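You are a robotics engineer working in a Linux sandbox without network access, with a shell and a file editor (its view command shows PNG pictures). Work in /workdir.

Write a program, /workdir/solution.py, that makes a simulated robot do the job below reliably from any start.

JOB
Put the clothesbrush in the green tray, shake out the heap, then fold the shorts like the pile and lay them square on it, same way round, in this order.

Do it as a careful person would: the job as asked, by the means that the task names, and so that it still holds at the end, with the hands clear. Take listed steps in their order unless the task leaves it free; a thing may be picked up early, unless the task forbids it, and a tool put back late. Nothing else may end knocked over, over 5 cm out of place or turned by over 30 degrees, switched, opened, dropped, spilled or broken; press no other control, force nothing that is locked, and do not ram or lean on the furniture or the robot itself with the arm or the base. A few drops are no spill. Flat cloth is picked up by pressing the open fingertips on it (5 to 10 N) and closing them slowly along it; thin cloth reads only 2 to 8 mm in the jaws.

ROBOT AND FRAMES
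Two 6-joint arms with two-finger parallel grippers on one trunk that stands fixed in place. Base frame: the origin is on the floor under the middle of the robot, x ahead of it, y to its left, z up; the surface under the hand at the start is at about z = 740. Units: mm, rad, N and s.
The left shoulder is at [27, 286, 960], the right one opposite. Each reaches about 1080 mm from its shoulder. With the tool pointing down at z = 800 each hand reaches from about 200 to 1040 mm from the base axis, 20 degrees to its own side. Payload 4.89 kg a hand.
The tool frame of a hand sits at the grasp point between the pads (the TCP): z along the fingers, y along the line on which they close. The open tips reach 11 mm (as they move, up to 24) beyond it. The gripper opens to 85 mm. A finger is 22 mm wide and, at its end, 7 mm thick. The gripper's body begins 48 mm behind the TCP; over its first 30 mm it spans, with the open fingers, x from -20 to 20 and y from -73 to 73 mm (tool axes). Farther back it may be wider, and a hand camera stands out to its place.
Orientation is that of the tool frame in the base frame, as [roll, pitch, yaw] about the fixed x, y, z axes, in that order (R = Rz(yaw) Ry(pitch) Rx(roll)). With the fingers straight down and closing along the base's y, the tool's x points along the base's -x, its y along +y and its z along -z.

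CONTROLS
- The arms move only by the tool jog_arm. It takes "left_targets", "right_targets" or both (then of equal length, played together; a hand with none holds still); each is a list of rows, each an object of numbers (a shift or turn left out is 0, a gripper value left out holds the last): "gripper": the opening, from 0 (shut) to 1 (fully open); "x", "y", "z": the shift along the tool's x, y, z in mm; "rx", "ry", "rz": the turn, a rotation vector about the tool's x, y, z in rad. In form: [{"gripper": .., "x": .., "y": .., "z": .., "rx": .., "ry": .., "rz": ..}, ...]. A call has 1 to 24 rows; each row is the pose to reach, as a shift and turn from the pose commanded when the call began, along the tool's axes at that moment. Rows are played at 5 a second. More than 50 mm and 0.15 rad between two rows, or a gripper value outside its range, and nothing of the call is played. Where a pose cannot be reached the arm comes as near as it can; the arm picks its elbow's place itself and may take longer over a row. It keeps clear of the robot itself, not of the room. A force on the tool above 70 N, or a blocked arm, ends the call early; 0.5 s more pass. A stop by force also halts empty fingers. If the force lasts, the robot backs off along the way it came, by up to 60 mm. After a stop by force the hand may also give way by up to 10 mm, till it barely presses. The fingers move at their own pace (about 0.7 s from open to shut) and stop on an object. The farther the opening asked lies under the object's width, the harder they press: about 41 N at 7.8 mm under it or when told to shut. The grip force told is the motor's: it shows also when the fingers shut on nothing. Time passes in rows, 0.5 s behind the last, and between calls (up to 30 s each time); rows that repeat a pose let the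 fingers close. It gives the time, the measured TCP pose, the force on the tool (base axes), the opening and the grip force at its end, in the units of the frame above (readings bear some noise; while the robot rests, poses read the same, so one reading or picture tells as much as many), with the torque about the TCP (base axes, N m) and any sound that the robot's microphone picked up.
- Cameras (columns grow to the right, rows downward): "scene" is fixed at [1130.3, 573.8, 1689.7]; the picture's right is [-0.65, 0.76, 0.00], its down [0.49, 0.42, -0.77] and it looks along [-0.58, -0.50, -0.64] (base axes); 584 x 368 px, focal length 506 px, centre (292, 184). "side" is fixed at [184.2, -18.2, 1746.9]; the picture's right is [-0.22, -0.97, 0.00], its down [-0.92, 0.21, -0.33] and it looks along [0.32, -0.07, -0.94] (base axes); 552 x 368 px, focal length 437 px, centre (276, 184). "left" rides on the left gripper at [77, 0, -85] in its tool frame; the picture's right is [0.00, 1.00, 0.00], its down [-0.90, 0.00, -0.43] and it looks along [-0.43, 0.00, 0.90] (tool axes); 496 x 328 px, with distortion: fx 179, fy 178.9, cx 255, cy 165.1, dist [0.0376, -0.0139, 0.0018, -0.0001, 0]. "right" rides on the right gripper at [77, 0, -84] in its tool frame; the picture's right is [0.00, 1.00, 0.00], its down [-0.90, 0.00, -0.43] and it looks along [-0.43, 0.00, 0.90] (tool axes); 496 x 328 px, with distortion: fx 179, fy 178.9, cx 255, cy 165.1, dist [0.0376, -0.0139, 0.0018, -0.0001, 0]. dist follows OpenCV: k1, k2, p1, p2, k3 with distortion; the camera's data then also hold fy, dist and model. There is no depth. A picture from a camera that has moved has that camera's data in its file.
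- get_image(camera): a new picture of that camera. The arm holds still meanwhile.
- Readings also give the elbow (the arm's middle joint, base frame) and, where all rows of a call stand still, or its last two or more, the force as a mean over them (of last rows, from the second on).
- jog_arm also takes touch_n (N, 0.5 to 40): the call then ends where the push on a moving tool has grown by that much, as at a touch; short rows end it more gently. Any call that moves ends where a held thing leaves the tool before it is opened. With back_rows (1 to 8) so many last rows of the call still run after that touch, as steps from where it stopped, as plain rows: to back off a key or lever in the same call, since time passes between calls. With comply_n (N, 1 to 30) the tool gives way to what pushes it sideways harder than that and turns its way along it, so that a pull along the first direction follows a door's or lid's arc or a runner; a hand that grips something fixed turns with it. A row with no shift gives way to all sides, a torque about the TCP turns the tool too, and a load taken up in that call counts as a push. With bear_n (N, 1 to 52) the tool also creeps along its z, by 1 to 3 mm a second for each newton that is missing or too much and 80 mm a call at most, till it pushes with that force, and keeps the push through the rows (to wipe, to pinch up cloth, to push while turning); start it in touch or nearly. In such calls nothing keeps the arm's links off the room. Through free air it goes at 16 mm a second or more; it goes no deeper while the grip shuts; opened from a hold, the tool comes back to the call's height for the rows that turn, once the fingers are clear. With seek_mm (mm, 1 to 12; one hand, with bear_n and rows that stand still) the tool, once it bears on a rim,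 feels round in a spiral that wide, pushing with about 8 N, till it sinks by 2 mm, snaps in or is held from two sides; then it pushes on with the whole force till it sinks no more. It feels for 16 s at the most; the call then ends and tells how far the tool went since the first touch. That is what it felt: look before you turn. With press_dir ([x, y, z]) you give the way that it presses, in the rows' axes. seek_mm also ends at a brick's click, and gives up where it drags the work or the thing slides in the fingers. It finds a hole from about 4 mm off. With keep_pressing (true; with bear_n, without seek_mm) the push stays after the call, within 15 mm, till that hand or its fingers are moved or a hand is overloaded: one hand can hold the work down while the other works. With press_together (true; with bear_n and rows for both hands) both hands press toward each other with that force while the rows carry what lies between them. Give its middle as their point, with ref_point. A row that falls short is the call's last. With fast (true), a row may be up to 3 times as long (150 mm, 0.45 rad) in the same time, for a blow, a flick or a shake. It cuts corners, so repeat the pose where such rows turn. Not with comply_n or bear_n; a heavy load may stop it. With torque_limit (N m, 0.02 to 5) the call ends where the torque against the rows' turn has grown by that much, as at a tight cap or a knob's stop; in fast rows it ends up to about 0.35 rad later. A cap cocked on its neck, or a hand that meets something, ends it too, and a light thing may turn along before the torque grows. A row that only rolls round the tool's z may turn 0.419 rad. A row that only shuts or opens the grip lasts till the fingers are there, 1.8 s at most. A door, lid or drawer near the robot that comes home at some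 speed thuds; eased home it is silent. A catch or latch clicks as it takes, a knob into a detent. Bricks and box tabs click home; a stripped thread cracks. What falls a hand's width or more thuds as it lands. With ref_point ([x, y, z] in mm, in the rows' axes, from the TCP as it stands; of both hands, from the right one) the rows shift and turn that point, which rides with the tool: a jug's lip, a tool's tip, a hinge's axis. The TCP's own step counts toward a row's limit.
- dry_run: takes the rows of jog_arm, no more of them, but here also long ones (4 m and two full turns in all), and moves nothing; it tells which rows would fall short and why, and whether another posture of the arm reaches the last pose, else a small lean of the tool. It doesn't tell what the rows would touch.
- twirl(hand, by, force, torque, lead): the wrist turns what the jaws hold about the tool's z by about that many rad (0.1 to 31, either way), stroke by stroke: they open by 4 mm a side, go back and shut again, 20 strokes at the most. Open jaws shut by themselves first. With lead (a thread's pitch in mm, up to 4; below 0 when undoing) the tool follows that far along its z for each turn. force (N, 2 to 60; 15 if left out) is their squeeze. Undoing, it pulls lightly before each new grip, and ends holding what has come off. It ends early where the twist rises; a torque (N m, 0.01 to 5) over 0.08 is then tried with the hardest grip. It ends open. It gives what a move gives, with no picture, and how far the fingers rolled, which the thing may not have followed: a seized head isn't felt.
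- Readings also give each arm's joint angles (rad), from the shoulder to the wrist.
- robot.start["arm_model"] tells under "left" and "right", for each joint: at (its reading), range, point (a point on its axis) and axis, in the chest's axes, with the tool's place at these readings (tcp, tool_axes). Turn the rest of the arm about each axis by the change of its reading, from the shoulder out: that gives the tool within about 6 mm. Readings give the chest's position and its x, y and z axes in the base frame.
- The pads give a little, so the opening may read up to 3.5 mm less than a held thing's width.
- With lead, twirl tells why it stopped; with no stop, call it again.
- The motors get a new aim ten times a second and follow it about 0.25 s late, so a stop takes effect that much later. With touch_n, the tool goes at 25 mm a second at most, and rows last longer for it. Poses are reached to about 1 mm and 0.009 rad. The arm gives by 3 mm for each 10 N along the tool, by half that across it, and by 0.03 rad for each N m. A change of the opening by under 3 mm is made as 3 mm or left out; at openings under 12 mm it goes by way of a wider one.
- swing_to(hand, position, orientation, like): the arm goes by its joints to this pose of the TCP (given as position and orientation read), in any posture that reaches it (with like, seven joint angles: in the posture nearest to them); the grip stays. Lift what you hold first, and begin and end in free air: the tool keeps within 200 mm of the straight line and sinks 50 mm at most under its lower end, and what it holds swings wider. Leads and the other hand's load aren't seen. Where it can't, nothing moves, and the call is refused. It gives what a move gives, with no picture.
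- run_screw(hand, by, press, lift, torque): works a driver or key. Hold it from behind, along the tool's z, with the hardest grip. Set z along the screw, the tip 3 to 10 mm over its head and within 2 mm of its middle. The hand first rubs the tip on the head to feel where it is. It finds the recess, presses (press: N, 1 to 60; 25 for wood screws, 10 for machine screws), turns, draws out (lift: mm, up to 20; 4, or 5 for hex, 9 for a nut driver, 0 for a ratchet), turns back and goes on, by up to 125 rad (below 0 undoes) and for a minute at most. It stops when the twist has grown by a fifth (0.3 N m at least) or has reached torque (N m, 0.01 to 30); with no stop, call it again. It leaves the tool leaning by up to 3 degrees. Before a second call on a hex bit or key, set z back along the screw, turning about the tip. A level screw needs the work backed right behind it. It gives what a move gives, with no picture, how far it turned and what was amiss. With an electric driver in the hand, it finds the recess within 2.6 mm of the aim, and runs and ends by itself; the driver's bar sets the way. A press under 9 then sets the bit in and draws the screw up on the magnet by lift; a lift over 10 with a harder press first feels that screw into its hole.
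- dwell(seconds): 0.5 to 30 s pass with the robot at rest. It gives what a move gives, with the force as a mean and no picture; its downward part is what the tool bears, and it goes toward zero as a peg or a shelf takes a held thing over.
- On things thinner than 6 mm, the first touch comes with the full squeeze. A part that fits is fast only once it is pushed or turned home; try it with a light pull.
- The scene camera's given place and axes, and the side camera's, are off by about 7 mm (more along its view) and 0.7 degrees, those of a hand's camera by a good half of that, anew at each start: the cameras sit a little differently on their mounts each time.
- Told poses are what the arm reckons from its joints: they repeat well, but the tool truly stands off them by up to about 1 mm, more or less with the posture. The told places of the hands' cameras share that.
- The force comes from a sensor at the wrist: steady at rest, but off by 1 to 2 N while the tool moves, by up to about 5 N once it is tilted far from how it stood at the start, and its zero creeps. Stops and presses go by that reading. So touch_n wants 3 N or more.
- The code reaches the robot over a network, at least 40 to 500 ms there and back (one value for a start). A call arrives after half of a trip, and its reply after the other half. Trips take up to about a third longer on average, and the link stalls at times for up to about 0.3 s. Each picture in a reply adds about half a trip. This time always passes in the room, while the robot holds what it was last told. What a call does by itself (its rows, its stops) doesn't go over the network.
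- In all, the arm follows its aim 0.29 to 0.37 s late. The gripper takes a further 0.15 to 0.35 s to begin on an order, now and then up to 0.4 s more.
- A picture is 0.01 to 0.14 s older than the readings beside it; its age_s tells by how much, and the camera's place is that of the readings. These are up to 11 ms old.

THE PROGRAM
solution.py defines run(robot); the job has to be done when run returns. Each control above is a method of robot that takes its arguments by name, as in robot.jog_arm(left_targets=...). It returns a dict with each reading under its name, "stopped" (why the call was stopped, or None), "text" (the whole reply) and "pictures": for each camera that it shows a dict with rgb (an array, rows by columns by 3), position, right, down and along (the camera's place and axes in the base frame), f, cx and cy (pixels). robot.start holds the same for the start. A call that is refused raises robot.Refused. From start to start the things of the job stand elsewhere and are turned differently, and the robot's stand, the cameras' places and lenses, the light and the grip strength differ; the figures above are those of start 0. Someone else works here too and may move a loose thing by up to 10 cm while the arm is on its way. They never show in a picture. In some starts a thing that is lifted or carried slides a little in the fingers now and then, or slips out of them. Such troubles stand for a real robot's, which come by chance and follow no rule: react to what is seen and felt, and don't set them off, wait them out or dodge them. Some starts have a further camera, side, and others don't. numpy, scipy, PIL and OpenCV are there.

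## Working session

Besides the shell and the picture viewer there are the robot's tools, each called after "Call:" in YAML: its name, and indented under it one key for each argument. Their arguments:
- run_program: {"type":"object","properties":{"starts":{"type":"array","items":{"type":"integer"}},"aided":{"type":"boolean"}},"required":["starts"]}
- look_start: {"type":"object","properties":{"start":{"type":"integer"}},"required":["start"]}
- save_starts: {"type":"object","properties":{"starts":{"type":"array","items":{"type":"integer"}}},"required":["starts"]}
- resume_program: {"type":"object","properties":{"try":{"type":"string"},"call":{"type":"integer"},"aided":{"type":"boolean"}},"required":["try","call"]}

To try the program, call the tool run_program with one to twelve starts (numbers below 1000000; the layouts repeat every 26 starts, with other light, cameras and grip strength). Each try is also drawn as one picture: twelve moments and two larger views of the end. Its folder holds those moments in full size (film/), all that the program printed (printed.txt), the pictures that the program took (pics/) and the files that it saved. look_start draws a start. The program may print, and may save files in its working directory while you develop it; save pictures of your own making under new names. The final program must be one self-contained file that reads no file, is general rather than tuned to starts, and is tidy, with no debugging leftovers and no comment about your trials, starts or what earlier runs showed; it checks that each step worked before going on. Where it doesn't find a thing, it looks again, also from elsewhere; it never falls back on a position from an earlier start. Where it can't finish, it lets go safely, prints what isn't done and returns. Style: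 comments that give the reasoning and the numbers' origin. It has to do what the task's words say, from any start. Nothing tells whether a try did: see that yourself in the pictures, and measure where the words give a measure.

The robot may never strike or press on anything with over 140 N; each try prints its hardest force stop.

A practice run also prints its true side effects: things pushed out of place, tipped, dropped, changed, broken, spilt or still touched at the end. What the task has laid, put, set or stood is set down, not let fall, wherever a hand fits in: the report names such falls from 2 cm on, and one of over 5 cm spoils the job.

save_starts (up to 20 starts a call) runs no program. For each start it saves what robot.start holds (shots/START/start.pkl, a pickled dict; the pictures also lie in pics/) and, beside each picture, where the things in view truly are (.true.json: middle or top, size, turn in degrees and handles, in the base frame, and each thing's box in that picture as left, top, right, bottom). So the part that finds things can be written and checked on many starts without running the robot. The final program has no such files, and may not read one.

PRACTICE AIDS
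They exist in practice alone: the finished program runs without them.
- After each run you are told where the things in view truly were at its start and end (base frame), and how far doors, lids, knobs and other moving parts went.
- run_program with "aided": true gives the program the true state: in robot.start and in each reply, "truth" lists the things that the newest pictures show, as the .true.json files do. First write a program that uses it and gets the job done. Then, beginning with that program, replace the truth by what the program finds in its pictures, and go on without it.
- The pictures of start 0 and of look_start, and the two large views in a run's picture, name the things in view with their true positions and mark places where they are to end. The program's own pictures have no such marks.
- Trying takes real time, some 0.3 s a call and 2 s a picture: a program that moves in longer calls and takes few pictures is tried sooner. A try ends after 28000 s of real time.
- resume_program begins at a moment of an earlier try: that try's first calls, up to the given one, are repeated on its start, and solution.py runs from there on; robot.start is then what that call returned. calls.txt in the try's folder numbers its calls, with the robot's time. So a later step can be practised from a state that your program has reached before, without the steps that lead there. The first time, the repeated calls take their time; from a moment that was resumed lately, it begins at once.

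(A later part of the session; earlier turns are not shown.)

```bash
cd /workdir/dev; cat p0_head.py p1_arms.py
```

```text
"""Brush into the tray; shake out the shorts, fold them and lay them on the pile.

Lengths are in mm, angles in degrees unless a name says rad, forces in N.
"""
import cv2
import numpy as np
from scipy import ndimage
from scipy.optimize import minimize
from scipy.spatial.transform import Rotation

HANDS = ("left", "right")
SIDE = {"left": 1, "right": -1}
UP = np.array([0.0, 0.0, 1.0])
TABLE_Z = 740.0  # from the task


class Trouble(Exception):
    """A step did not work; the caller may clear up and try again."""


class Slipped(Trouble):
    """What a hand carried has left its fingers."""


# ---------------------------------------------------------------- geometry

def unit(v):
    return np.asarray(v, float) / max(np.linalg.norm(v), 1e-9)


def level(p, z=0.0):
    return np.array([p[0], p[1], z], float)


def bearing(v):
    return np.degrees(np.arctan2(v[1], v[0]))


def toward(angle):
    return np.array([np.cos(np.radians(angle)), np.sin(np.radians(angle)), 0.0])


def turn(axis, angle):
    return Rotation.from_rotvec(unit(axis) * np.radians(angle)).as_matrix()


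def wrap(angle, period=360.0):
    return (angle + period / 2) % period - period / 2


def other(hand):
    return HANDS[hand == "left"]


class Place:
    """A level frame: u runs away from the robot, v to its left."""

    def __init__(self, origin, angle):
        self.origin, self.angle = level(origin), float(angle)
        self.u, self.v = toward(angle), toward(angle + 90)

    def at(self, u, v, z=0.0):
        return self.origin + np.multiply.outer(u, self.u) + np.multiply.outer(v, self.v) + z * UP

    def local(self, points):
        return (np.asarray(points)[..., :2] - self.origin[:2]) @ np.array([self.u[:2], self.v[:2]]).T


# -------------------------------------------------------------------- arms

# Link sizes as robot.start["arm_model"] gives them.
BASE = {h: np.array([60.0, 420.0 * SIDE[h], 960.0]) for h in HANDS}
UPPER_ARM, FOREARM, WRIST_ASIDE, WRIST_AHEAD, HAND_LENGTH = 425.0, 392.0, 127.0, 100.0, 242.0
STRETCH = 803.0  # shoulder to wrist with the elbow still 20 degrees from straight
TUCK = 170.0  # with the wrist any nearer to the base's axis, the elbow folds onto its stop
CAMERA = np.array([77.0, 0.0, -85.0])  # in the tool frame, from the task
JAW_WIDTH = 85.0
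HAND_DOWN = np.diag([-1.0, 1.0, -1.0])

# Longest shift (mm) and turn (rad) of a row; rows play five a second.
SLOW, STEADY, BRISK, FLICK = (25, 0.10), (45, 0.14), (80, 0.33), (140, 0.42)


def radial(hand, p):
    return np.linalg.norm(level(p) - level(BASE[hand]))


def arm_plane(hand, p):
    """Bearing of the arm's plane when its wrist stands over p."""
    d = level(p) - level(BASE[hand])
    return bearing(d) + SIDE[hand] * np.degrees(np.arcsin(WRIST_ASIDE / max(np.linalg.norm(d), 150)))


def pose_from(hand, p, rot):
    """A pose is position, lean (a level vector, in degrees) and roll from the arm's plane.

    Roll is nearly the last joint's angle, so straight lines between such poses never wind
    the wrist through its stop.
    """
    z = rot[:, 2]
    lean = unit(level(z))[:2] * np.degrees(np.arccos(np.clip(-z[2], -1, 1)))
    rest = rotation_of(hand, np.r_[p, lean, 0.0]).T @ rot
    return np.r_[p, lean, -bearing(rest[:, 0])]


def rotation_of(hand, pose):
    lean = turn([pose[4], -pose[3], 0], np.hypot(pose[3], pose[4]))
    return lean @ turn(UP, arm_plane(hand, pose) + pose[5]) @ HAND_DOWN


def tool_down(camera_side, tilt=0.0):
    """Fingers down, the camera toward that bearing; tilt leans the hand over to that side."""
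    return turn(toward(camera_side + 90), tilt) @ turn(UP, camera_side - 180) @ HAND_DOWN


def posture(hand, p, rot):
    """The arm's joints (elbow up) for a tool pose, its stretch and its last joint's angle."""
    wrist = p - HAND_LENGTH * rot[:, 2]
    ahead = toward(arm_plane(hand, wrist))
    inward = SIDE[hand] * np.cross(ahead, UP)
    link = unit(SIDE[hand] * np.cross(inward, rot[:, 2]))
    knuckle = wrist - WRIST_AHEAD * link
    end = knuckle - WRIST_ASIDE * inward
    out, up = (end - BASE[hand]) @ ahead, end[2] - BASE[hand][2]
    stretch = np.hypot(out, up)
    cosine = (UPPER_ARM**2 + stretch**2 - FOREARM**2) / (2 * UPPER_ARM * stretch)
    rise = np.arctan2(up, out) + np.arccos(np.clip(cosine, -1, 1))
    elbow = BASE[hand] + UPPER_ARM * (np.cos(rise) * ahead + np.sin(rise) * UP)
    return dict(elbow=elbow, end=end, knuckle=knuckle, wrist=wrist, inward=inward, link=link,
                stretch=stretch, out=out, twist=np.degrees(np.arccos(np.clip(-link @ rot[:, 0], -1, 1))))


def body(hand, p, rot, gap):
    """The arm as rows of balls (x, y, z, radius): links first, the last 21 are the hand."""
    j = posture(hand, p, rot)
    x, y, z = rot.T
    aside = 138 * j["inward"]
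    parts = [(BASE[hand] + aside, j["elbow"] + aside, 62, 9), (j["elbow"] + aside, j["elbow"], 60, 3),
             (j["elbow"], j["end"], 48, 10), (j["end"] - 30 * j["inward"], j["knuckle"], 46, 5),
             (j["knuckle"] - 30 * j["link"], j["wrist"], 46, 5),
             (j["wrist"] - 30 * z, p - 100 * z, 44, 6), (p - 95 * z + 40 * x, p + rot @ CAMERA, 28, 3)]
    parts += [(p - 70 * z + s * (30 + gap / 3) * y, p + 8 * z + s * (4 + gap / 2) * y, 13, 6) for s in (-1, 1)]
    return np.vstack([np.c_[np.linspace(a, b, n), np.full(n, r)] for a, b, r, n in parts])


def room_between(a, b):
    return (np.linalg.norm(a[:, None, :3] - b[None, :, :3], axis=2) - a[:, None, 3] - b[None, :, 3]).min()


def within_reach(hand, pose):
    """The pose itself, or leaned outward or inward just enough for the arm to get there."""
    ahead = unit(level(pose) - level(BASE[hand]))[:2] * (1 if radial(hand, pose) > 550 else -1)
    for more in range(0, 100, 2):
        leaned = pose + np.r_[0, 0, 0, more * ahead, 0]
        j = posture(hand, pose[:3], rotation_of(hand, leaned))
        if j["stretch"] <= STRETCH and j["out"] >= TUCK:
            return leaned
    raise Trouble(f"the {hand} hand cannot reach {pose[:3].round()}")


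class Arms:
    def __init__(self, robot):
        self.robot, self.now = robot, robot.start

    def position(self, hand):
        return np.array(self.now[hand + "_position"], float)

    def rotation(self, hand):
        return Rotation.from_euler("xyz", self.now[hand + "_orientation"]).as_matrix()

    def pose(self, hand):
        return pose_from(hand, self.position(hand), self.rotation(hand))

    def shifted(self, hand, by):
        return pose_from(hand, self.position(hand) + by, self.rotation(hand))

    def gap(self, hand):
        return self.now[hand + "_finger_gap"]

    def body(self, hand):
        return body(hand, self.position(hand), self.rotation(hand), self.gap(hand))

    def call(self, **arguments):
        """One jog_arm call. True if it ended at the touch that was asked for."""
        try:
            self.now = self.robot.jog_arm(**arguments)
        except self.robot.Refused as refusal:
            raise Trouble(f"a move was refused: {refusal}")
        stopped = self.now["stopped"]
        if stopped and "left the tool" in stopped:
            raise Slipped(stopped)
        if stopped and not ("touch_n" in arguments and "as much as was asked" in stopped):
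            raise Trouble(stopped)
        return bool(stopped)

    def path(self, ways, paces):
        """Rows for both hands through their waypoints, checked for reach and for room."""
        ways = {h: [self.pose(h)] + [within_reach(h, q) for q in np.atleast_2d(w)] for h, w in ways.items()}
        rows = {h: [] for h in ways}
        for k in range(1, max(map(len, ways.values()))):
            pace = paces[min(k, len(paces)) - 1]
            legs = {h: (w[min(k, len(w)) - 1], w[min(k, len(w) - 1)]) for h, w in ways.items()}
            count = 1
            for h, (a, b) in legs.items():
                turns = Rotation.from_matrix([rotation_of(h, within_reach(h, q)) for q in np.linspace(a, b, 7)])
                count = max(count, np.linalg.norm(b[:3] - a[:3]) / pace[0],
                            6 * (turns[:-1].inv() * turns[1:]).magnitude().max() / pace[1])
            for h, (a, b) in legs.items():
                poses = [within_reach(h, q) for q in np.linspace(a, b, int(np.ceil(count)) + 1)[1:]]
                rows[h] += [(q[:3], rotation_of(h, q)) for q in poses]
        least = min(15, room_between(*map(self.body, HANDS)) - 2)
        for k in range(len(next(iter(rows.values())))):
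            bodies = [body(h, *rows[h][k], self.gap(h)) if h in rows else self.body(h) for h in HANDS]
            if room_between(*bodies) < least:
                raise Trouble(f"the arms would meet near {bodies[0][-1, :3].round()} {bodies[1][-1, :3].round()}")
        return rows

    def move(self, *paces, grip=None, touch=None, **ways):
        """Each named hand goes through its pose or poses. True if it ended at a touch.

        There is a pace for each leg; the last one holds for the rest.
        """
        rows = self.path(ways, paces)
        options = {"touch_n": touch} if touch else {"fast": True} if max(paces)[0] > 50 else {}
        if paces[-1][0] > 50:  # the arm trails its rows: let it arrive before anything is read
            rows = {h: r + r[-1:] for h, r in rows.items()}
        total = len(next(iter(rows.values())))
        for part in np.array_split(np.arange(total), -(-total // 24)):
            targets = {h + "_targets": [self.row(h, *rows[h][k]) for k in part] for h in rows}
            for h, width in (grip or {}).items():
                targets[h + "_targets"][0]["gripper"] = width / JAW_WIDTH
            grip = None
            if self.call(**targets, **options):
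                return True
            for h in rows:
                if np.linalg.norm(self.position(h) - rows[h][part[-1]][0]) > 25:
                    raise Trouble(f"the {h} hand fell short of {rows[h][part[-1]][0].round()}")
        return False

    def row(self, hand, p, rot):
        axes = self.rotation(hand).T
        values = np.r_[axes @ (p - self.position(hand)), Rotation.from_matrix(axes @ rot).as_rotvec()]
        return dict(zip(("x", "y", "z", "rx", "ry", "rz"), map(float, values)))

    def grip(self, hands, width):
        self.call(**{h + "_targets": [{"gripper": width / JAW_WIDTH}] for h in hands})

    def parked(self, hand):
        """Beside the table's near edge, out of the other hand's way and of its view."""
        return np.r_[380, 470 * SIDE[hand], 1180, 0, 0, 0]
```

```bash
cd /workdir/dev; cat p2_sight.py
```

```text
# ------------------------------------------------------------------- sight

# Outlines (u, v) about each thing's middle, measured in pictures from above.
PILE = np.array([(-137, -155), (135, -153), (136, 120), (115, 133), (-52, 150), (-55, 62),
                 (-90, 40), (-137, 37)], float)
HALF = np.array([(0, 0), (300, 0), (480, 35), (480, 310), (300, 295), (200, 265), (100, 225), (45, 195), (0, 195)], float)
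TRAY = np.array([(-85, -50), (85, -50), (85, 50), (-85, 50)], float)
BRUSH = np.array([(-60, -20), (60, -20), (60, 20), (-60, 20)], float)
PILE_Z, TRAY_RIM_Z, BRUSH_TOP_Z = TABLE_Z + 41, TABLE_Z + 22, TABLE_Z + 34
# What the open gripper hides of the left half of its own picture, in focal lengths from the centre.
FINGERS = np.array([(-0.31, 0.14), (-0.56, 0.14), (-0.72, 0.40), (-1.15, 0.55), (-1.6, 1.0), (0.05, 1.0),
                    (0.05, 0.68), (-0.48, 0.68), (-0.31, 0.38)])


class View:
    """A picture from a hand camera, as colour maps that can be read at points in the room.

    Colours are logarithms of red/green and blue/green, less those of the table's wood, which
    takes out brightness, shadows and the camera's cast. On that scale the cloth is at
    (-0.40, 0.53), the floor at (-0.10, 0.25), the tray at (-0.79, -0.14) and the brush between
    (0.22, -0.10) and, where it gleams, (0.05, 0.15).
    """

    def __init__(self, picture, arm=None, wood=None):
        self.picture = picture
        self.eye = np.array(picture["position"], float)
        light = np.log(cv2.GaussianBlur(picture["rgb"].astype(np.float32), (0, 0), 0.7) + 4)
        colour = light[..., ::2] - light[..., 1:2]
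        self.clear = self.unhidden(arm)
        self.wood = self.wood_colour(colour) if wood is None else wood
        red, blue = np.moveaxis(colour - self.wood, 2, 0)
        wooden = np.clip(1.4 - np.hypot(red, blue) / 0.14, 0, 1)
        # The floor under the table takes on the wood's colour, but is less than half as bright.
        lit = light[..., 1] - np.percentile(light[..., 1][wooden * self.clear >= (wooden * self.clear).max()], 60)
        self.maps = {"cloth": np.clip(np.minimum((blue - red) / 0.93, blue / 0.4), 0, 1),
                     "tray": np.clip(-(red + 0.75 * blue) / 0.8, 0, 1),
                     "brush": np.clip((red + 0.75 * blue) / 0.13, 0, 1),
                     "wood": wooden * np.clip(1.1 + lit / 0.8, 0, 1)}
        # Seen from the side the cloth is in its own shade: less blue, but far darker than the walls.
        self.maps["hanging"] = self.maps["cloth"] * (light[..., 1] < np.percentile(light[..., 1], 80) - 0.45)

    def pixels(self, points):
        c = self.picture
        d = np.asarray(points, float) - self.eye
        depth = np.maximum(d @ c["along"], 1e-3)
        a, b = d @ c["right"] / depth, d @ c["down"] / depth
        k1, k2, p1, p2, k3 = c.get("dist", (0,) * 5)
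        r = np.minimum(a * a + b * b, 3.2)  # the lens model holds only to the picture's corners
        gain = 1 + r * (k1 + r * (k2 + r * k3))
        a, b = a * gain + 2 * p1 * a * b + p2 * (r + 2 * a * a), b * gain + p1 * (r + 2 * b * b) + 2 * p2 * a * b
        return np.clip(np.stack([a * c["f"] + c["cx"], b * c.get("fy", c["f"]) + c["cy"]], -1), -9e3, 9e3)

    def unhidden(self, arm):
        c = self.picture
        clear = np.zeros(c["rgb"].shape[:2], np.float32)
        clear[2:-2, 2:-2] = 1
        for s in (1, -1):
            cv2.fillPoly(clear, [np.int32(FINGERS * [s, 1] * c["f"] + [c["cx"], c["cy"]])], 0)
        for ball in () if arm is None else arm:
            if (ball[:3] - self.eye) @ c["along"] > 1.5 * ball[3]:
                shell = ball[:3] + 1.5 * ball[3] * np.r_[np.eye(3), -np.eye(3)]
                cv2.fillConvexPoly(clear, cv2.convexHull(np.int32(self.pixels(shell))), 0)
        return clear

    def wood_colour(self, colour):
        """Wood is the warmest colour that fills much of the ground in front of the robot."""
        points = Place([0, 0], 0).at(*np.mgrid[450:1050:10, -450:350:10], TABLE_Z)
        found = self.read(colour, points)[self.read(self.clear, points) > 0.99]
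        warmth = found[:, 0] - found[:, 1]
        return np.median(found[abs(warmth - np.percentile(warmth, 70)) < 0.12], axis=0)

    def read(self, image, points):
        at = self.pixels(points).astype(np.float32)
        found = cv2.remap(image, at.reshape(-1, at.shape[-2], 2), None, cv2.INTER_LINEAR)
        return found.reshape(at.shape[:-1] + image.shape[2:])


def shows(views, kind, points):
    """How much the points look like that kind (0 to 1), and whether any view sees them.

    Views count by how squarely they look down, since slanting ones smear what stands high.
    """
    total = weight = 0
    for view in views:
        d = view.eye - points
        w = (view.read(view.clear, points) > 0.99) * (d[..., 2] / np.linalg.norm(d, axis=-1)) ** 8
        total, weight = total + w * view.read(view.maps[kind], points), weight + w
    return (total / np.maximum(weight, 1e-12)).astype(np.float32), weight > 0


def rim_of(outline, spacing=6.0):
    """Evenly spaced points on an anticlockwise outline, and their outward normals."""
    points, normals = [], []
    for a, b in zip(outline, np.roll(outline, -1, axis=0)):
        count = max(int(np.linalg.norm(b - a) / spacing), 1)
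        points += [a + (b - a) * (k + 0.5) / count for k in range(count)]
        normals += [unit([b[1] - a[1], a[0] - b[0]])] * count
    return np.array(points), np.array(normals)


def inside(outline, points, margin=0.0):
    """Which of the points (u, v) lie in the outline, grown by the margin."""
    low = outline.min(0) - abs(margin) - 4
    image = np.zeros(np.int32(np.ptp(outline, axis=0) + 2 * abs(margin) + 9)[::-1], np.uint8)
    corners = [np.int32(np.round(outline - low))]
    cv2.fillPoly(image, corners, 1)
    if margin:
        cv2.polylines(image, corners, True, int(margin > 0), int(2 * abs(margin)))
    cell = np.clip(np.int32(np.round(points - low)), 0, np.array(image.shape[::-1]) - 1)
    return image[cell[..., 1], cell[..., 0]] > 0


def contrast(views, kind, outline, z, place, band):
    """Mean step of the colour across an outline laid at the place, where both sides are seen."""
    points, normals = rim_of(outline)
    across = points + np.multiply.outer([-1, -0.4, 0.4, 1], band * normals)
    value, seen = shows(views, kind, place.at(across[..., 0], across[..., 1], z))
    return float(((value[:2].mean(0) - value[2:].mean(0)) * seen.all(0)).mean())


def find(views, kind, outline, z, near, radius, angles, allowed=None):
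    """Where a flat shape of that colour lies at height z: its place and its contrast (0 to 1)."""
    size = np.linalg.norm(outline, axis=1).max()
    step = max(size / 35, 3.0)
    cells = np.arange(-radius - size, radius + size, step)
    points = Place(near, 0).at(*np.meshgrid(cells, cells, indexing="ij"), z)
    value, seen = shows(views, kind, points)
    if allowed is not None:
        value *= allowed(points)
    reach = np.arange(-int(size / step) - 5, int(size / step) + 6) * step
    patch = Place([0, 0], 0).at(*np.meshgrid(reach, reach, indexing="ij"))
    best = (-np.inf,)
    for angle in angles:
        local = Place([0, 0], angle).local(patch)
        core = inside(outline, local)
        ring = inside(outline, local, 4 * step) & ~core
        kernel = np.float32(core / core.sum() - ring / ring.sum())
        score = cv2.filter2D(value, -1, kernel, borderType=cv2.BORDER_CONSTANT)
        score[np.linalg.norm(points[..., :2] - near[:2], axis=-1) > radius] = -1
        cell = np.unravel_index(score.argmax(), score.shape)
        if score[cell] > best[0]:
            best = score[cell], np.r_[points[cell][:2], angle]
    # A band two pixels wide on each side spans the blur of an edge.
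    band = 2 * min(np.linalg.norm(v.eye - level(best[1], z)) / v.picture["f"] for v in views) + 1
    fit = minimize(lambda q: -contrast(views, kind, outline, z, Place(q, q[2]), band), best[1],
                   method="Nelder-Mead",
                   options=dict(initial_simplex=best[1] + np.r_[np.zeros((1, 3)), np.diag([4, 4, 250 / size])],
                                xatol=0.3, fatol=1e-3))
    return Place(fit.x, fit.x[2]), float(best[0])


def find_table(views, pile):
    """The table as a place on its near edge in front of the pile, and v of its left edge."""
    def step_in_wood(points, outward):
        across = points + np.multiply.outer([-14, -6, 6, 14], outward)[:, None]
        wood, seen = shows(views, "wood", across)
        bare = seen.all(0) & (shows(views, "cloth", across)[0].max(0) < 0.7)
        return ((wood[:2].mean(0) - wood[2:].mean(0)) * bare).mean()

    along = np.arange(-450.0, 450, 10)
    edges = [Place(pile.at(-back, 0), pile.angle + skew) for back in range(150, 330, 4) for skew in range(-12, 13)]
    table = max(edges, key=lambda e: step_in_wood(e.at(0 * along, along, TABLE_Z), -e.u))
    along = np.arange(0.0, 780, 10)
    left = max(range(250, 900, 4), key=lambda v: step_in_wood(table.at(along, 0 * along + v, TABLE_Z), table.v))
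    return table, float(left)


def cloth_patch(views, near, radius, z, allowed):
    """Points, 3 mm apart, of the largest piece of cloth in the allowed part of a square."""
    cells = np.arange(-radius, radius, 3.0)
    points = Place(near, 0).at(*np.meshgrid(cells, cells, indexing="ij"), z)
    mask = np.uint8((shows(views, "cloth", points)[0] > 0.58) & allowed(points))
    mask = cv2.morphologyEx(mask, cv2.MORPH_CLOSE, np.ones((3, 3), np.uint8))
    mask = cv2.morphologyEx(mask, cv2.MORPH_OPEN, np.ones((3, 3), np.uint8))
    count, labels, stats, _ = cv2.connectedComponentsWithStats(mask)
    if count < 2 or stats[1:, cv2.CC_STAT_AREA].max() < 300:  # less than a palm's worth
        raise Trouble("the shorts are not in view")
    return points[labels == 1 + stats[1:, cv2.CC_STAT_AREA].argmax()]


def outermost(patch, direction):
    """The patch's farthest point that way, and the direction from it into the cloth."""
    far = patch @ direction
    away = np.linalg.norm(patch - patch[far.argmax()], axis=1)
    tip = patch[(far > far.max() - 3) & (away < 20)].mean(0)
    return tip, unit(patch[away < 60].mean(0) - tip)


def lowest_tip(views, place, depths, heights):
    """Carve away what any view shows to be air under a holding hand; the tip of what is left.

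    Gives the height of the tip and the middle of the cloth just above it.
    """
    u, v, z = np.meshgrid(depths, np.arange(-200.0, 201, 4), heights, indexing="ij")
    points = place.at(u, v) + z[..., None] * UP
    solid, witnesses = True, 0
    for view in views:
        seen = view.read(view.clear, points) > 0.99
        solid &= ~seen | (view.read(view.maps["hanging"], points) > 0.45)
        witnesses += seen
    labels, count = ndimage.label(solid & (witnesses >= min(len(views), 2)))
    sizes = np.bincount(labels.ravel())[1:]
    if count == 0 or sizes.max() < 150:
        raise Trouble("nothing is seen to hang from the hand")
    cloth = points[labels == 1 + sizes.argmax()]
    bottom = cloth[:, 2].min()
    tip = cloth[cloth[:, 2].argmin()]
    for _ in range(2):
        tip = cloth[(cloth[:, 2] < bottom + 14) & (np.linalg.norm(cloth - tip, axis=1) < 40)].mean(0)
    return level(tip, bottom)
```

```bash
cd /workdir/dev; cat p3_job.py
```

```text
# --------------------------------------------------------------------- job

WAIST, LENGTH = 390.0, 480.0
HIGH = np.array([720.0, 0.0, 1660.0])
SWING = 28


def together(steps):
    """A list of {hand: pose} as {hand: list of poses}."""
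    return {h: [step[h] for step in steps] for h in steps[0]}


class Job:
    def __init__(self, robot):
        self.robot, self.arms = robot, Arms(robot)
        self.wood = {}

    # ---- looking

    def look(self, hand):
        picture = self.robot.get_image(camera=hand)["pictures"][hand]
        view = View(picture, self.arms.body(other(hand)), self.wood.get(hand))
        self.wood[hand] = view.wood
        return view

    def lookout(self, hand, target, height):
        """A pose whose camera has the target in the clear part of its picture, from steeply above."""
        side = arm_plane(hand, target) + 180
        for tilt in range(0, 65, 3):
            rot = tool_down(side, tilt)
            p = target + height * (0.14 * rot[:, 0] - rot[:, 2]) - rot @ CAMERA
            if posture(hand, p, rot)["stretch"] <= STRETCH:
                break
        return pose_from(hand, p, rot)

    def look_at(self, hand, target, height, clear=True):
        ways = {hand: self.lookout(hand, target, height)}
        if clear:
            ways[other(hand)] = self.arms.parked(other(hand))
        self.arms.move(BRISK, grip={h: JAW_WIDTH for h in ways}, **ways)
        return self.look(hand)

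    def on_table(self, points, margin=0.0):
        u, v = np.moveaxis(self.table.local(points), -1, 0)
        return (u > margin) & (u < 780 - margin) & (v < self.left_edge - margin) & (v > self.left_edge - 1150)

    def off_pile(self, points):
        return self.on_table(points, -150) & ~inside(PILE, self.pile.local(points), 22)

    def survey(self):
        self.arms.move(BRISK, grip={h: JAW_WIDTH for h in HANDS},
                       left=pose_from("left", np.array([560, 240, 1300.0]), tool_down(180, -6)),
                       right=pose_from("right", np.array([670, -240, 1260.0]), tool_down(180, 2)))
        views = [self.look(h) for h in HANDS]
        self.pile, score = find(views, "cloth", PILE, PILE_Z - 3, np.array([600.0, 0, 0]), 450, range(-72, 73, 6))
        self.table, self.left_edge = find_table(views, self.pile)
        log('pile', self.pile.origin, self.pile.angle, score, 'table', self.table.origin, self.table.angle, self.left_edge)
        self.strip = (175 + self.left_edge) / 2
        return views

    # ---- gripping

    def grip_turn(self, hand, point, closing, freedom=0, aside=None):
        """The tool's rotation for jaws that close along a bearing, give or take the freedom.

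        The hand leans only about the closing line, so that both fingertips land together.
        """
        best = (np.inf, None)
        for change in range(-freedom, freedom + 1, 10):
            for side in (closing + change + 90, closing + change - 90):
                for tilt in range(-35, 36, 5):
                    rot = tool_down(side, tilt)
                    j = posture(hand, point + 40 * UP, rot)
                    cost = abs(tilt) + 0.7 * abs(change) + 0.1 * j["twist"]
                    if j["stretch"] > STRETCH or j["out"] < TUCK or j["twist"] > 140 or cost > best[0]:
                        continue
                    if aside is not None:
                        cost += 2 * max(0, 45 - room_between(body(hand, point + 40 * UP, rot, 60), aside))
                    best = min(best, (cost, rot), key=lambda b: b[0])
        if best[1] is None:
            raise Trouble(f"the {hand} hand cannot grip at {point.round()}")
        return best[1]

    def pinch(self, grips, width, slack=0, shut=0):
        """Press the open fingertips on the cloth and close them along it. grips: {hand: (point, rotation)}."""
        self.arms.move(BRISK, STEADY, grip={h: width for h in grips},
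                       **{h: [pose_from(h, p + z * UP, rot) for z in (110 + slack, 33 + slack)] for h, (p, rot) in grips.items()})
        for hand, (_, rot) in grips.items():
            self.close_along(hand, width, shut, slack)

    def close_along(self, hand, width, shut, slack=0):
        widths = [width] * (4 + slack // 4) + list(np.linspace(width, shut, 5)[1:])
        self.arms.call(**{hand + "_targets": [{"gripper": float(w / JAW_WIDTH)} for w in widths]},
                       bear_n=7, press_dir=[float(c) for c in -self.arms.rotation(hand)[2]])
        say(self, 'pinched ' + hand)

    def let_go(self, hands, width=45, away=None):
        self.arms.grip(hands, width)
        self.arms.move(STEADY, **{h: self.arms.shifted(h, 110 * unit(UP - self.arms.rotation(h)[:, 2])) for h in hands})

    def shake(self, hands, stroke):
        self.arms.move(FLICK, **{h: [self.arms.shifted(h, k * stroke) for k in (1, 1, 0, 0, 1, 1, 0)] for h in hands})

    # ---- the brush

    def tidy_brush(self, views):
        middle = self.table.at(350, 0)
        rim = lambda p: self.on_table(p, 10)
        brush, s1 = find(views, "brush", BRUSH, BRUSH_TOP_Z - 4, middle, 600, range(-90, 90, 12), rim)
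        tray, s2 = find(views, "tray", TRAY, TRAY_RIM_Z, middle, 700, range(-90, 90, 12), rim)
        view = self.look_at("right", level(brush.origin, BRUSH_TOP_Z), 230)
        brush, s3 = find([view], "brush", BRUSH, BRUSH_TOP_Z - 2, brush.origin, 150, range(-90, 90, 12), rim)
        log('brush', brush.origin, brush.angle, s1, s3, 'tray', tray.origin, tray.angle, s2); truth(self, 'clothesbrush')
        p = level(brush.origin, TABLE_Z + 29)
        rot = self.grip_turn("right", p, brush.angle + 90)
        self.arms.move(BRISK, STEADY, right=[pose_from("right", p + z * UP, rot) for z in (70, 0)])
        self.arms.grip(["right"], 25)
        say(self, 'brush')
        q = level(tray.origin, p[2] + 5)
        tilt = np.degrees(np.arcsin(rot[2, 0]))
        options = [pose_from("right", q, tool_down(tray.angle + a, -tilt)) for a in (0, 180)]
        put = min(options, key=lambda o: abs(o[5]))
        self.arms.move(STEADY, BRISK, STEADY, right=[self.arms.shifted("right", 90 * UP), put + np.r_[85 * UP, 0, 0, 0], put])
        self.let_go(["right"], 58)

    # ---- shaking out

    def pick_up_heap(self):
        view = self.look_at("left", self.table.at(280, self.strip, TABLE_Z), 520)
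        patch = cloth_patch([view], self.table.at(280, self.strip), 450, TABLE_Z + 12, self.off_pile)
        tips = [outermost(patch, toward(a)) for a in range(0, 360, 10)]
        tips = [t for t in tips if self.on_table(t[0] + 45 * t[1], 40)]
        tip, inward = min(tips, key=lambda t: (np.linalg.norm(patch - t[0], axis=1) < 80).sum())
        log('heap tip', tip, inward); truth(self)
        point = level(tip + 45 * inward, TABLE_Z)
        rot = self.grip_turn("left", point, bearing(inward), 90, self.arms.body("right"))
        self.pinch({"left": (point, rot)}, 60, 40)
        rise = [self.arms.shifted("left", 150 * UP + 0.15 * level(patch.mean(0) - point)),
                np.r_[level(patch.mean(0), 1300), 40, 0, -80], self.wheel("left", 180)]
        self.arms.move(STEADY, BRISK, left=rise, right=[self.arms.pose("right"), self.watch("right", 0, 1170, 330)])
        self.shake(["left"], -110 * UP)

    def wheel(self, hand, angle, radius=0.0, hub=None):
        """A level hand on an upright wheel across the robot's front: 0 is its bottom, 180 its top."""
        a = np.radians(angle)
        p = level(HIGH, HIGH[2] if hub is None else hub) + radius * np.array([0, SIDE[hand] * np.sin(a), -np.cos(a)])
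        ahead = toward(arm_plane(hand, p))
        return np.r_[p, np.interp(angle, [0, 90, 180], [85, 70, 92]) * ahead[:2], -SIDE[hand] * min(angle, 150)]

    def watch(self, hand, swing, z, distance):
        """The hand's camera at height z, looking level at what hangs from the other hand."""
        way = arm_plane(hand, HIGH) + swing
        rot = tool_down(way + 180, 70)
        return pose_from(hand, level(HIGH, z) - distance * toward(way) - rot @ CAMERA, rot)

    def hanging_tip(self, hand):
        """Where the lowest tip of the shorts comes to rest under the other hand."""
        plumb = Place(HIGH, arm_plane(hand, HIGH))
        heights = np.arange(880.0, 1500, 3)
        tip = lowest_tip([self.look(hand)], plumb, [0.0], heights)
        self.arms.move(BRISK, **{hand: self.watch(hand, -SWING, tip[2], 310)})
        across = Place(HIGH, plumb.angle - SWING)
        for _ in range(6):
            view = self.look(hand)
            last, tip = tip, lowest_tip([view], across, [0.0], heights)
            log('  settle', self.arms.now['t'], tip, low(self))
            if np.linalg.norm(tip - last) < 7:
                break
        views = [view]
        for swing in (SWING, 0):
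            self.arms.move(BRISK, **{hand: self.watch(hand, swing, tip[2], 310)})
            views.append(self.look(hand))
        tip = lowest_tip(views, plumb, np.arange(-180.0, 181, 4), heights[abs(heights - tip[2] - 40) < 100])
        log('  tip', self.arms.now['t'], tip, low(self)); truth(self)
        return tip

    def take_lowest(self, hand):
        """Grip the lowest tip of what hangs from the other hand; how far below that it is."""
        for _ in range(3):
            tip = self.hanging_tip(hand)
            way = arm_plane(hand, tip)
            rot = tool_down(way + 180, 88)
            point = tip + 15 * UP + 3 * toward(way)
            self.arms.move(BRISK, STEADY, **{hand: [pose_from(hand, point - d * toward(way), rot) for d in (120, 0)]})
            self.arms.grip([hand], 0)
            say(self, 'took ' + hand)
            if self.arms.gap(hand) > 0.5:
                return np.linalg.norm(self.arms.position(other(hand)) - point)
            self.arms.grip([hand], JAW_WIDTH)
            self.arms.move(STEADY, BRISK, **{hand: [self.arms.shifted(hand, -100 * toward(way)), self.watch(hand, 0, tip[2], 330)]})
        raise Trouble("the hanging tip was missed")

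    def turn_wheel(self, taker, span, angles, last_hub):
        hub = np.interp(angles, [0, angles[-1]], [HIGH[2] - span / 2, last_hub])
        self.arms.move(BRISK, **together([{h: self.wheel(h, a if h == taker else 180 - a, 0.42 * span, z) for h in HANDS}
                                          for a, z in zip(angles, hub)]))

    def find_hem_corners(self):
        self.pick_up_heap()
        taker = "right"
        for count in range(5):
            span = self.take_lowest(taker)
            log('span', span)
            if span > 655 and count > 0:
                self.turn_wheel(taker, span, [20, 55, 90], 1380)
                return
            self.turn_wheel(taker, span, [20, 55, 90, 115], 1240)
            holder, taker = taker, other(taker)
            self.arms.grip([taker], JAW_WIDTH)
            self.arms.move(BRISK, **{holder: [self.arms.pose(holder), self.wheel(holder, 180, hub=1330)],
                                     taker: [self.arms.shifted(taker, -90 * self.arms.rotation(taker)[:, 2]), self.watch(taker, 0, 1050, 380)]})
            self.arms.move(STEADY, **{holder: self.wheel(holder, 180)})
            if count > 0:
                self.shake([holder], -110 * UP)
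        raise Trouble("the hem's corners were not found")

    def pair(self, place, u, z, half, lean=30, pitch=0, v=0):
        """Both hands on a line across the place, leaning apart, jaws closing across the hanging cloth."""
        return {h: pose_from(h, place.at(u, v + SIDE[h] * half, z),
                             turn(place.v, -pitch) @ tool_down(place.angle + 90 * SIDE[h], lean)) for h in HANDS}

    def lay_by_hems(self):
        v = min(np.arange(0.0, self.left_edge - 280, 10),
                key=lambda v: max(radial("right", self.table.at(460, v - 180)), radial("left", self.table.at(460, v + 180)), 920) - 0.1 * v)
        lane = Place(self.table.at(0, v), self.table.angle)
        self.arms.move(BRISK, **self.pair(lane, 300, TABLE_Z + 600, 280))
        self.shake(HANDS, 120 * lane.u + 40 * UP)
        self.arms.move(STEADY, **together([self.pair(lane, 490, TABLE_Z + z, 285) for z in (520, 440)]))
        self.arms.move(STEADY, **self.pair(lane, 490, TABLE_Z + 505, 285))
        spy(self, 'hem hold')
        path = [(450, 455), (270, 270), (80, 90)]
        self.arms.move(STEADY, **together([self.pair(lane, u, TABLE_Z + z, 285) for u, z in path]))
        self.let_go(HANDS, 60)
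        return lane

    def waist_corners(self, lane, view):
        patch = cloth_patch([view], lane.at(300, 0), 450, TABLE_Z + 4, self.off_pile)
        along = lane.u
        for _ in range(2):
            across = np.cross(UP, along)
            corners = {h: outermost(patch, unit(along + 0.8 * SIDE[h] * across))[0] for h in HANDS}
            along = np.cross(unit(corners["left"] - corners["right"]), UP)
        log('waist', corners['left'], corners['right'], np.linalg.norm(corners["left"] - corners["right"])); truth(self)
        return corners, Place((corners["left"] + corners["right"]) / 2, bearing(along))

    def spread(self, corners, waist):
        start = self.table.at(0, VAR['v0'])
        end = next(p for p in self.table.at(470, np.arange(VAR['v0'], -200, -10.0)) if radial("right", p) < 975)
        lane = Place(start, bearing(end - start))
        du, dv, width = VAR['single']
        points = {h: level(corners[h] - du * waist.u - SIDE[h] * dv * waist.v, TABLE_Z) for h in HANDS}
        self.pinch({h: (points[h], self.grip_turn(h, points[h], waist.angle, 40)) for h in HANDS}, width)
        half = min(np.linalg.norm(points["left"] - points["right"]) / 2 - 12, 160)
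        edge = Place(start, self.table.angle)
        self.arms.move(STEADY, BRISK, **together([{h: self.arms.shifted(h, 100 * UP - 40 * lane.u) for h in HANDS},
                                                 self.pair(edge, 200, TABLE_Z + 590, half, v=-60)]))
        self.arms.move(SLOW, touch=5, **self.pair(edge, 200, TABLE_Z + 590, 190, v=-60))
        half = np.linalg.norm(self.arms.position("left") - self.arms.position("right")) / 2 - 8
        say(self, 'stretched %.0f' % half)
        self.shake(HANDS, 120 * edge.u + 40 * UP)
        spy(self, 'waist hold')
        far = np.linalg.norm(end - start)
        self.arms.move(BRISK, BRISK, STEADY, **together(
            [self.pair(edge, -80, TABLE_Z + 570, half, 25, -20), self.pair(edge, -80, TABLE_Z + 130, half, 25, -35),
             self.pair(lane, 20, TABLE_Z + 100, half, 25, -30), self.pair(lane, far - 110, TABLE_Z + 90, half, 25, 0),
             self.pair(lane, far - 25, TABLE_Z + 40, half, 25, 0)]))
        log('hands mid', (self.arms.position("left") + self.arms.position("right")) / 2)
        self.let_go(HANDS, 50)
        return lane

    # ---- folding

    def leg_gap(self, view, waist, length):
        """The bare gap between the legs at that length from the waist: its middle and its width."""
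        across = np.arange(-110.0, 111, 2)
        points = waist.at(-length + np.arange(-10.0, 11, 5)[:, None], across[None], TABLE_Z + 4)
        labels, count = ndimage.label(shows([view], "cloth", points)[0].mean(0) < 0.5)
        runs = [across[labels == k] for k in range(1, count + 1) if k not in labels[[0, -1]]]
        if not runs:
            raise Trouble("the legs do not lie side by side")
        run = min(runs, key=lambda r: abs(r.mean()))
        return waist.at(-length, run.mean(), TABLE_Z), np.ptp(run) + 2

    def fold_lengthwise(self, waist, view):
        between, gap = self.leg_gap(view, waist, VAR['length'])
        points = {"right": level(waist.at(-16, 0), TABLE_Z), "left": between}
        line = Place(points["right"], bearing(points["left"] - points["right"]))
        log('gap', between, gap, 'A', points["right"])
        rot = self.grip_turn("left", between, line.angle + 90, 0)
        if VAR['strokes'] > 1:
            self.pinch({"left": (between, rot)}, JAW_WIDTH, shut=max(JAW_WIDTH - gap - 14, 25))
            self.arms.move(STEADY, left=self.arms.shifted("left", 22 * UP))
            self.arms.grip(["left"], 75)
            self.arms.move(STEADY, left=pose_from("left", between + 30 * UP, rot))
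            self.close_along("left", 75, 0)
        else:
            self.pinch({"left": (between, rot)}, JAW_WIDTH)
        self.pinch({"right": (points["right"], self.grip_turn("right", points["right"], line.angle + 90, 20, self.arms.body("left")))}, 52)
        span = np.linalg.norm(points["left"] - points["right"]) - 6
        sides = {h: wrap(bearing(self.arms.rotation(h)[:, 0]) - line.angle) for h in HANDS}

        def hold(right, left, tilts=(0, 0)):
            angle = bearing(left - right)
            return {h: pose_from(h, p, tool_down(angle + 180 * (h == "right"), 10)) for h, p in (("right", right), ("left", left))}

        def about(middle, angle, z, rise=0):
            way = toward(angle) * np.sqrt(span**2 - rise**2) / 2 + rise / 2 * UP
            return hold(level(middle, z) - way, level(middle, z) + way)

        here = (points["left"] + points["right"]) / 2
        front = self.table.at(220, 150)
        angles = self.table.angle + np.linspace(wrap(line.angle - self.table.angle - 90) + 90, 15, 5)
        log('sides', sides)
        self.arms.move(STEADY, **{h: self.arms.shifted(h, 390 * UP) for h in HANDS})
        spy(self, 'centre hold')
        return span, about, here, angles

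def run(robot):
    job = Job(robot)
    start_dev(job)
    try:
        script(job)
    except Exception:
        import traceback
        log(traceback.format_exc())
```

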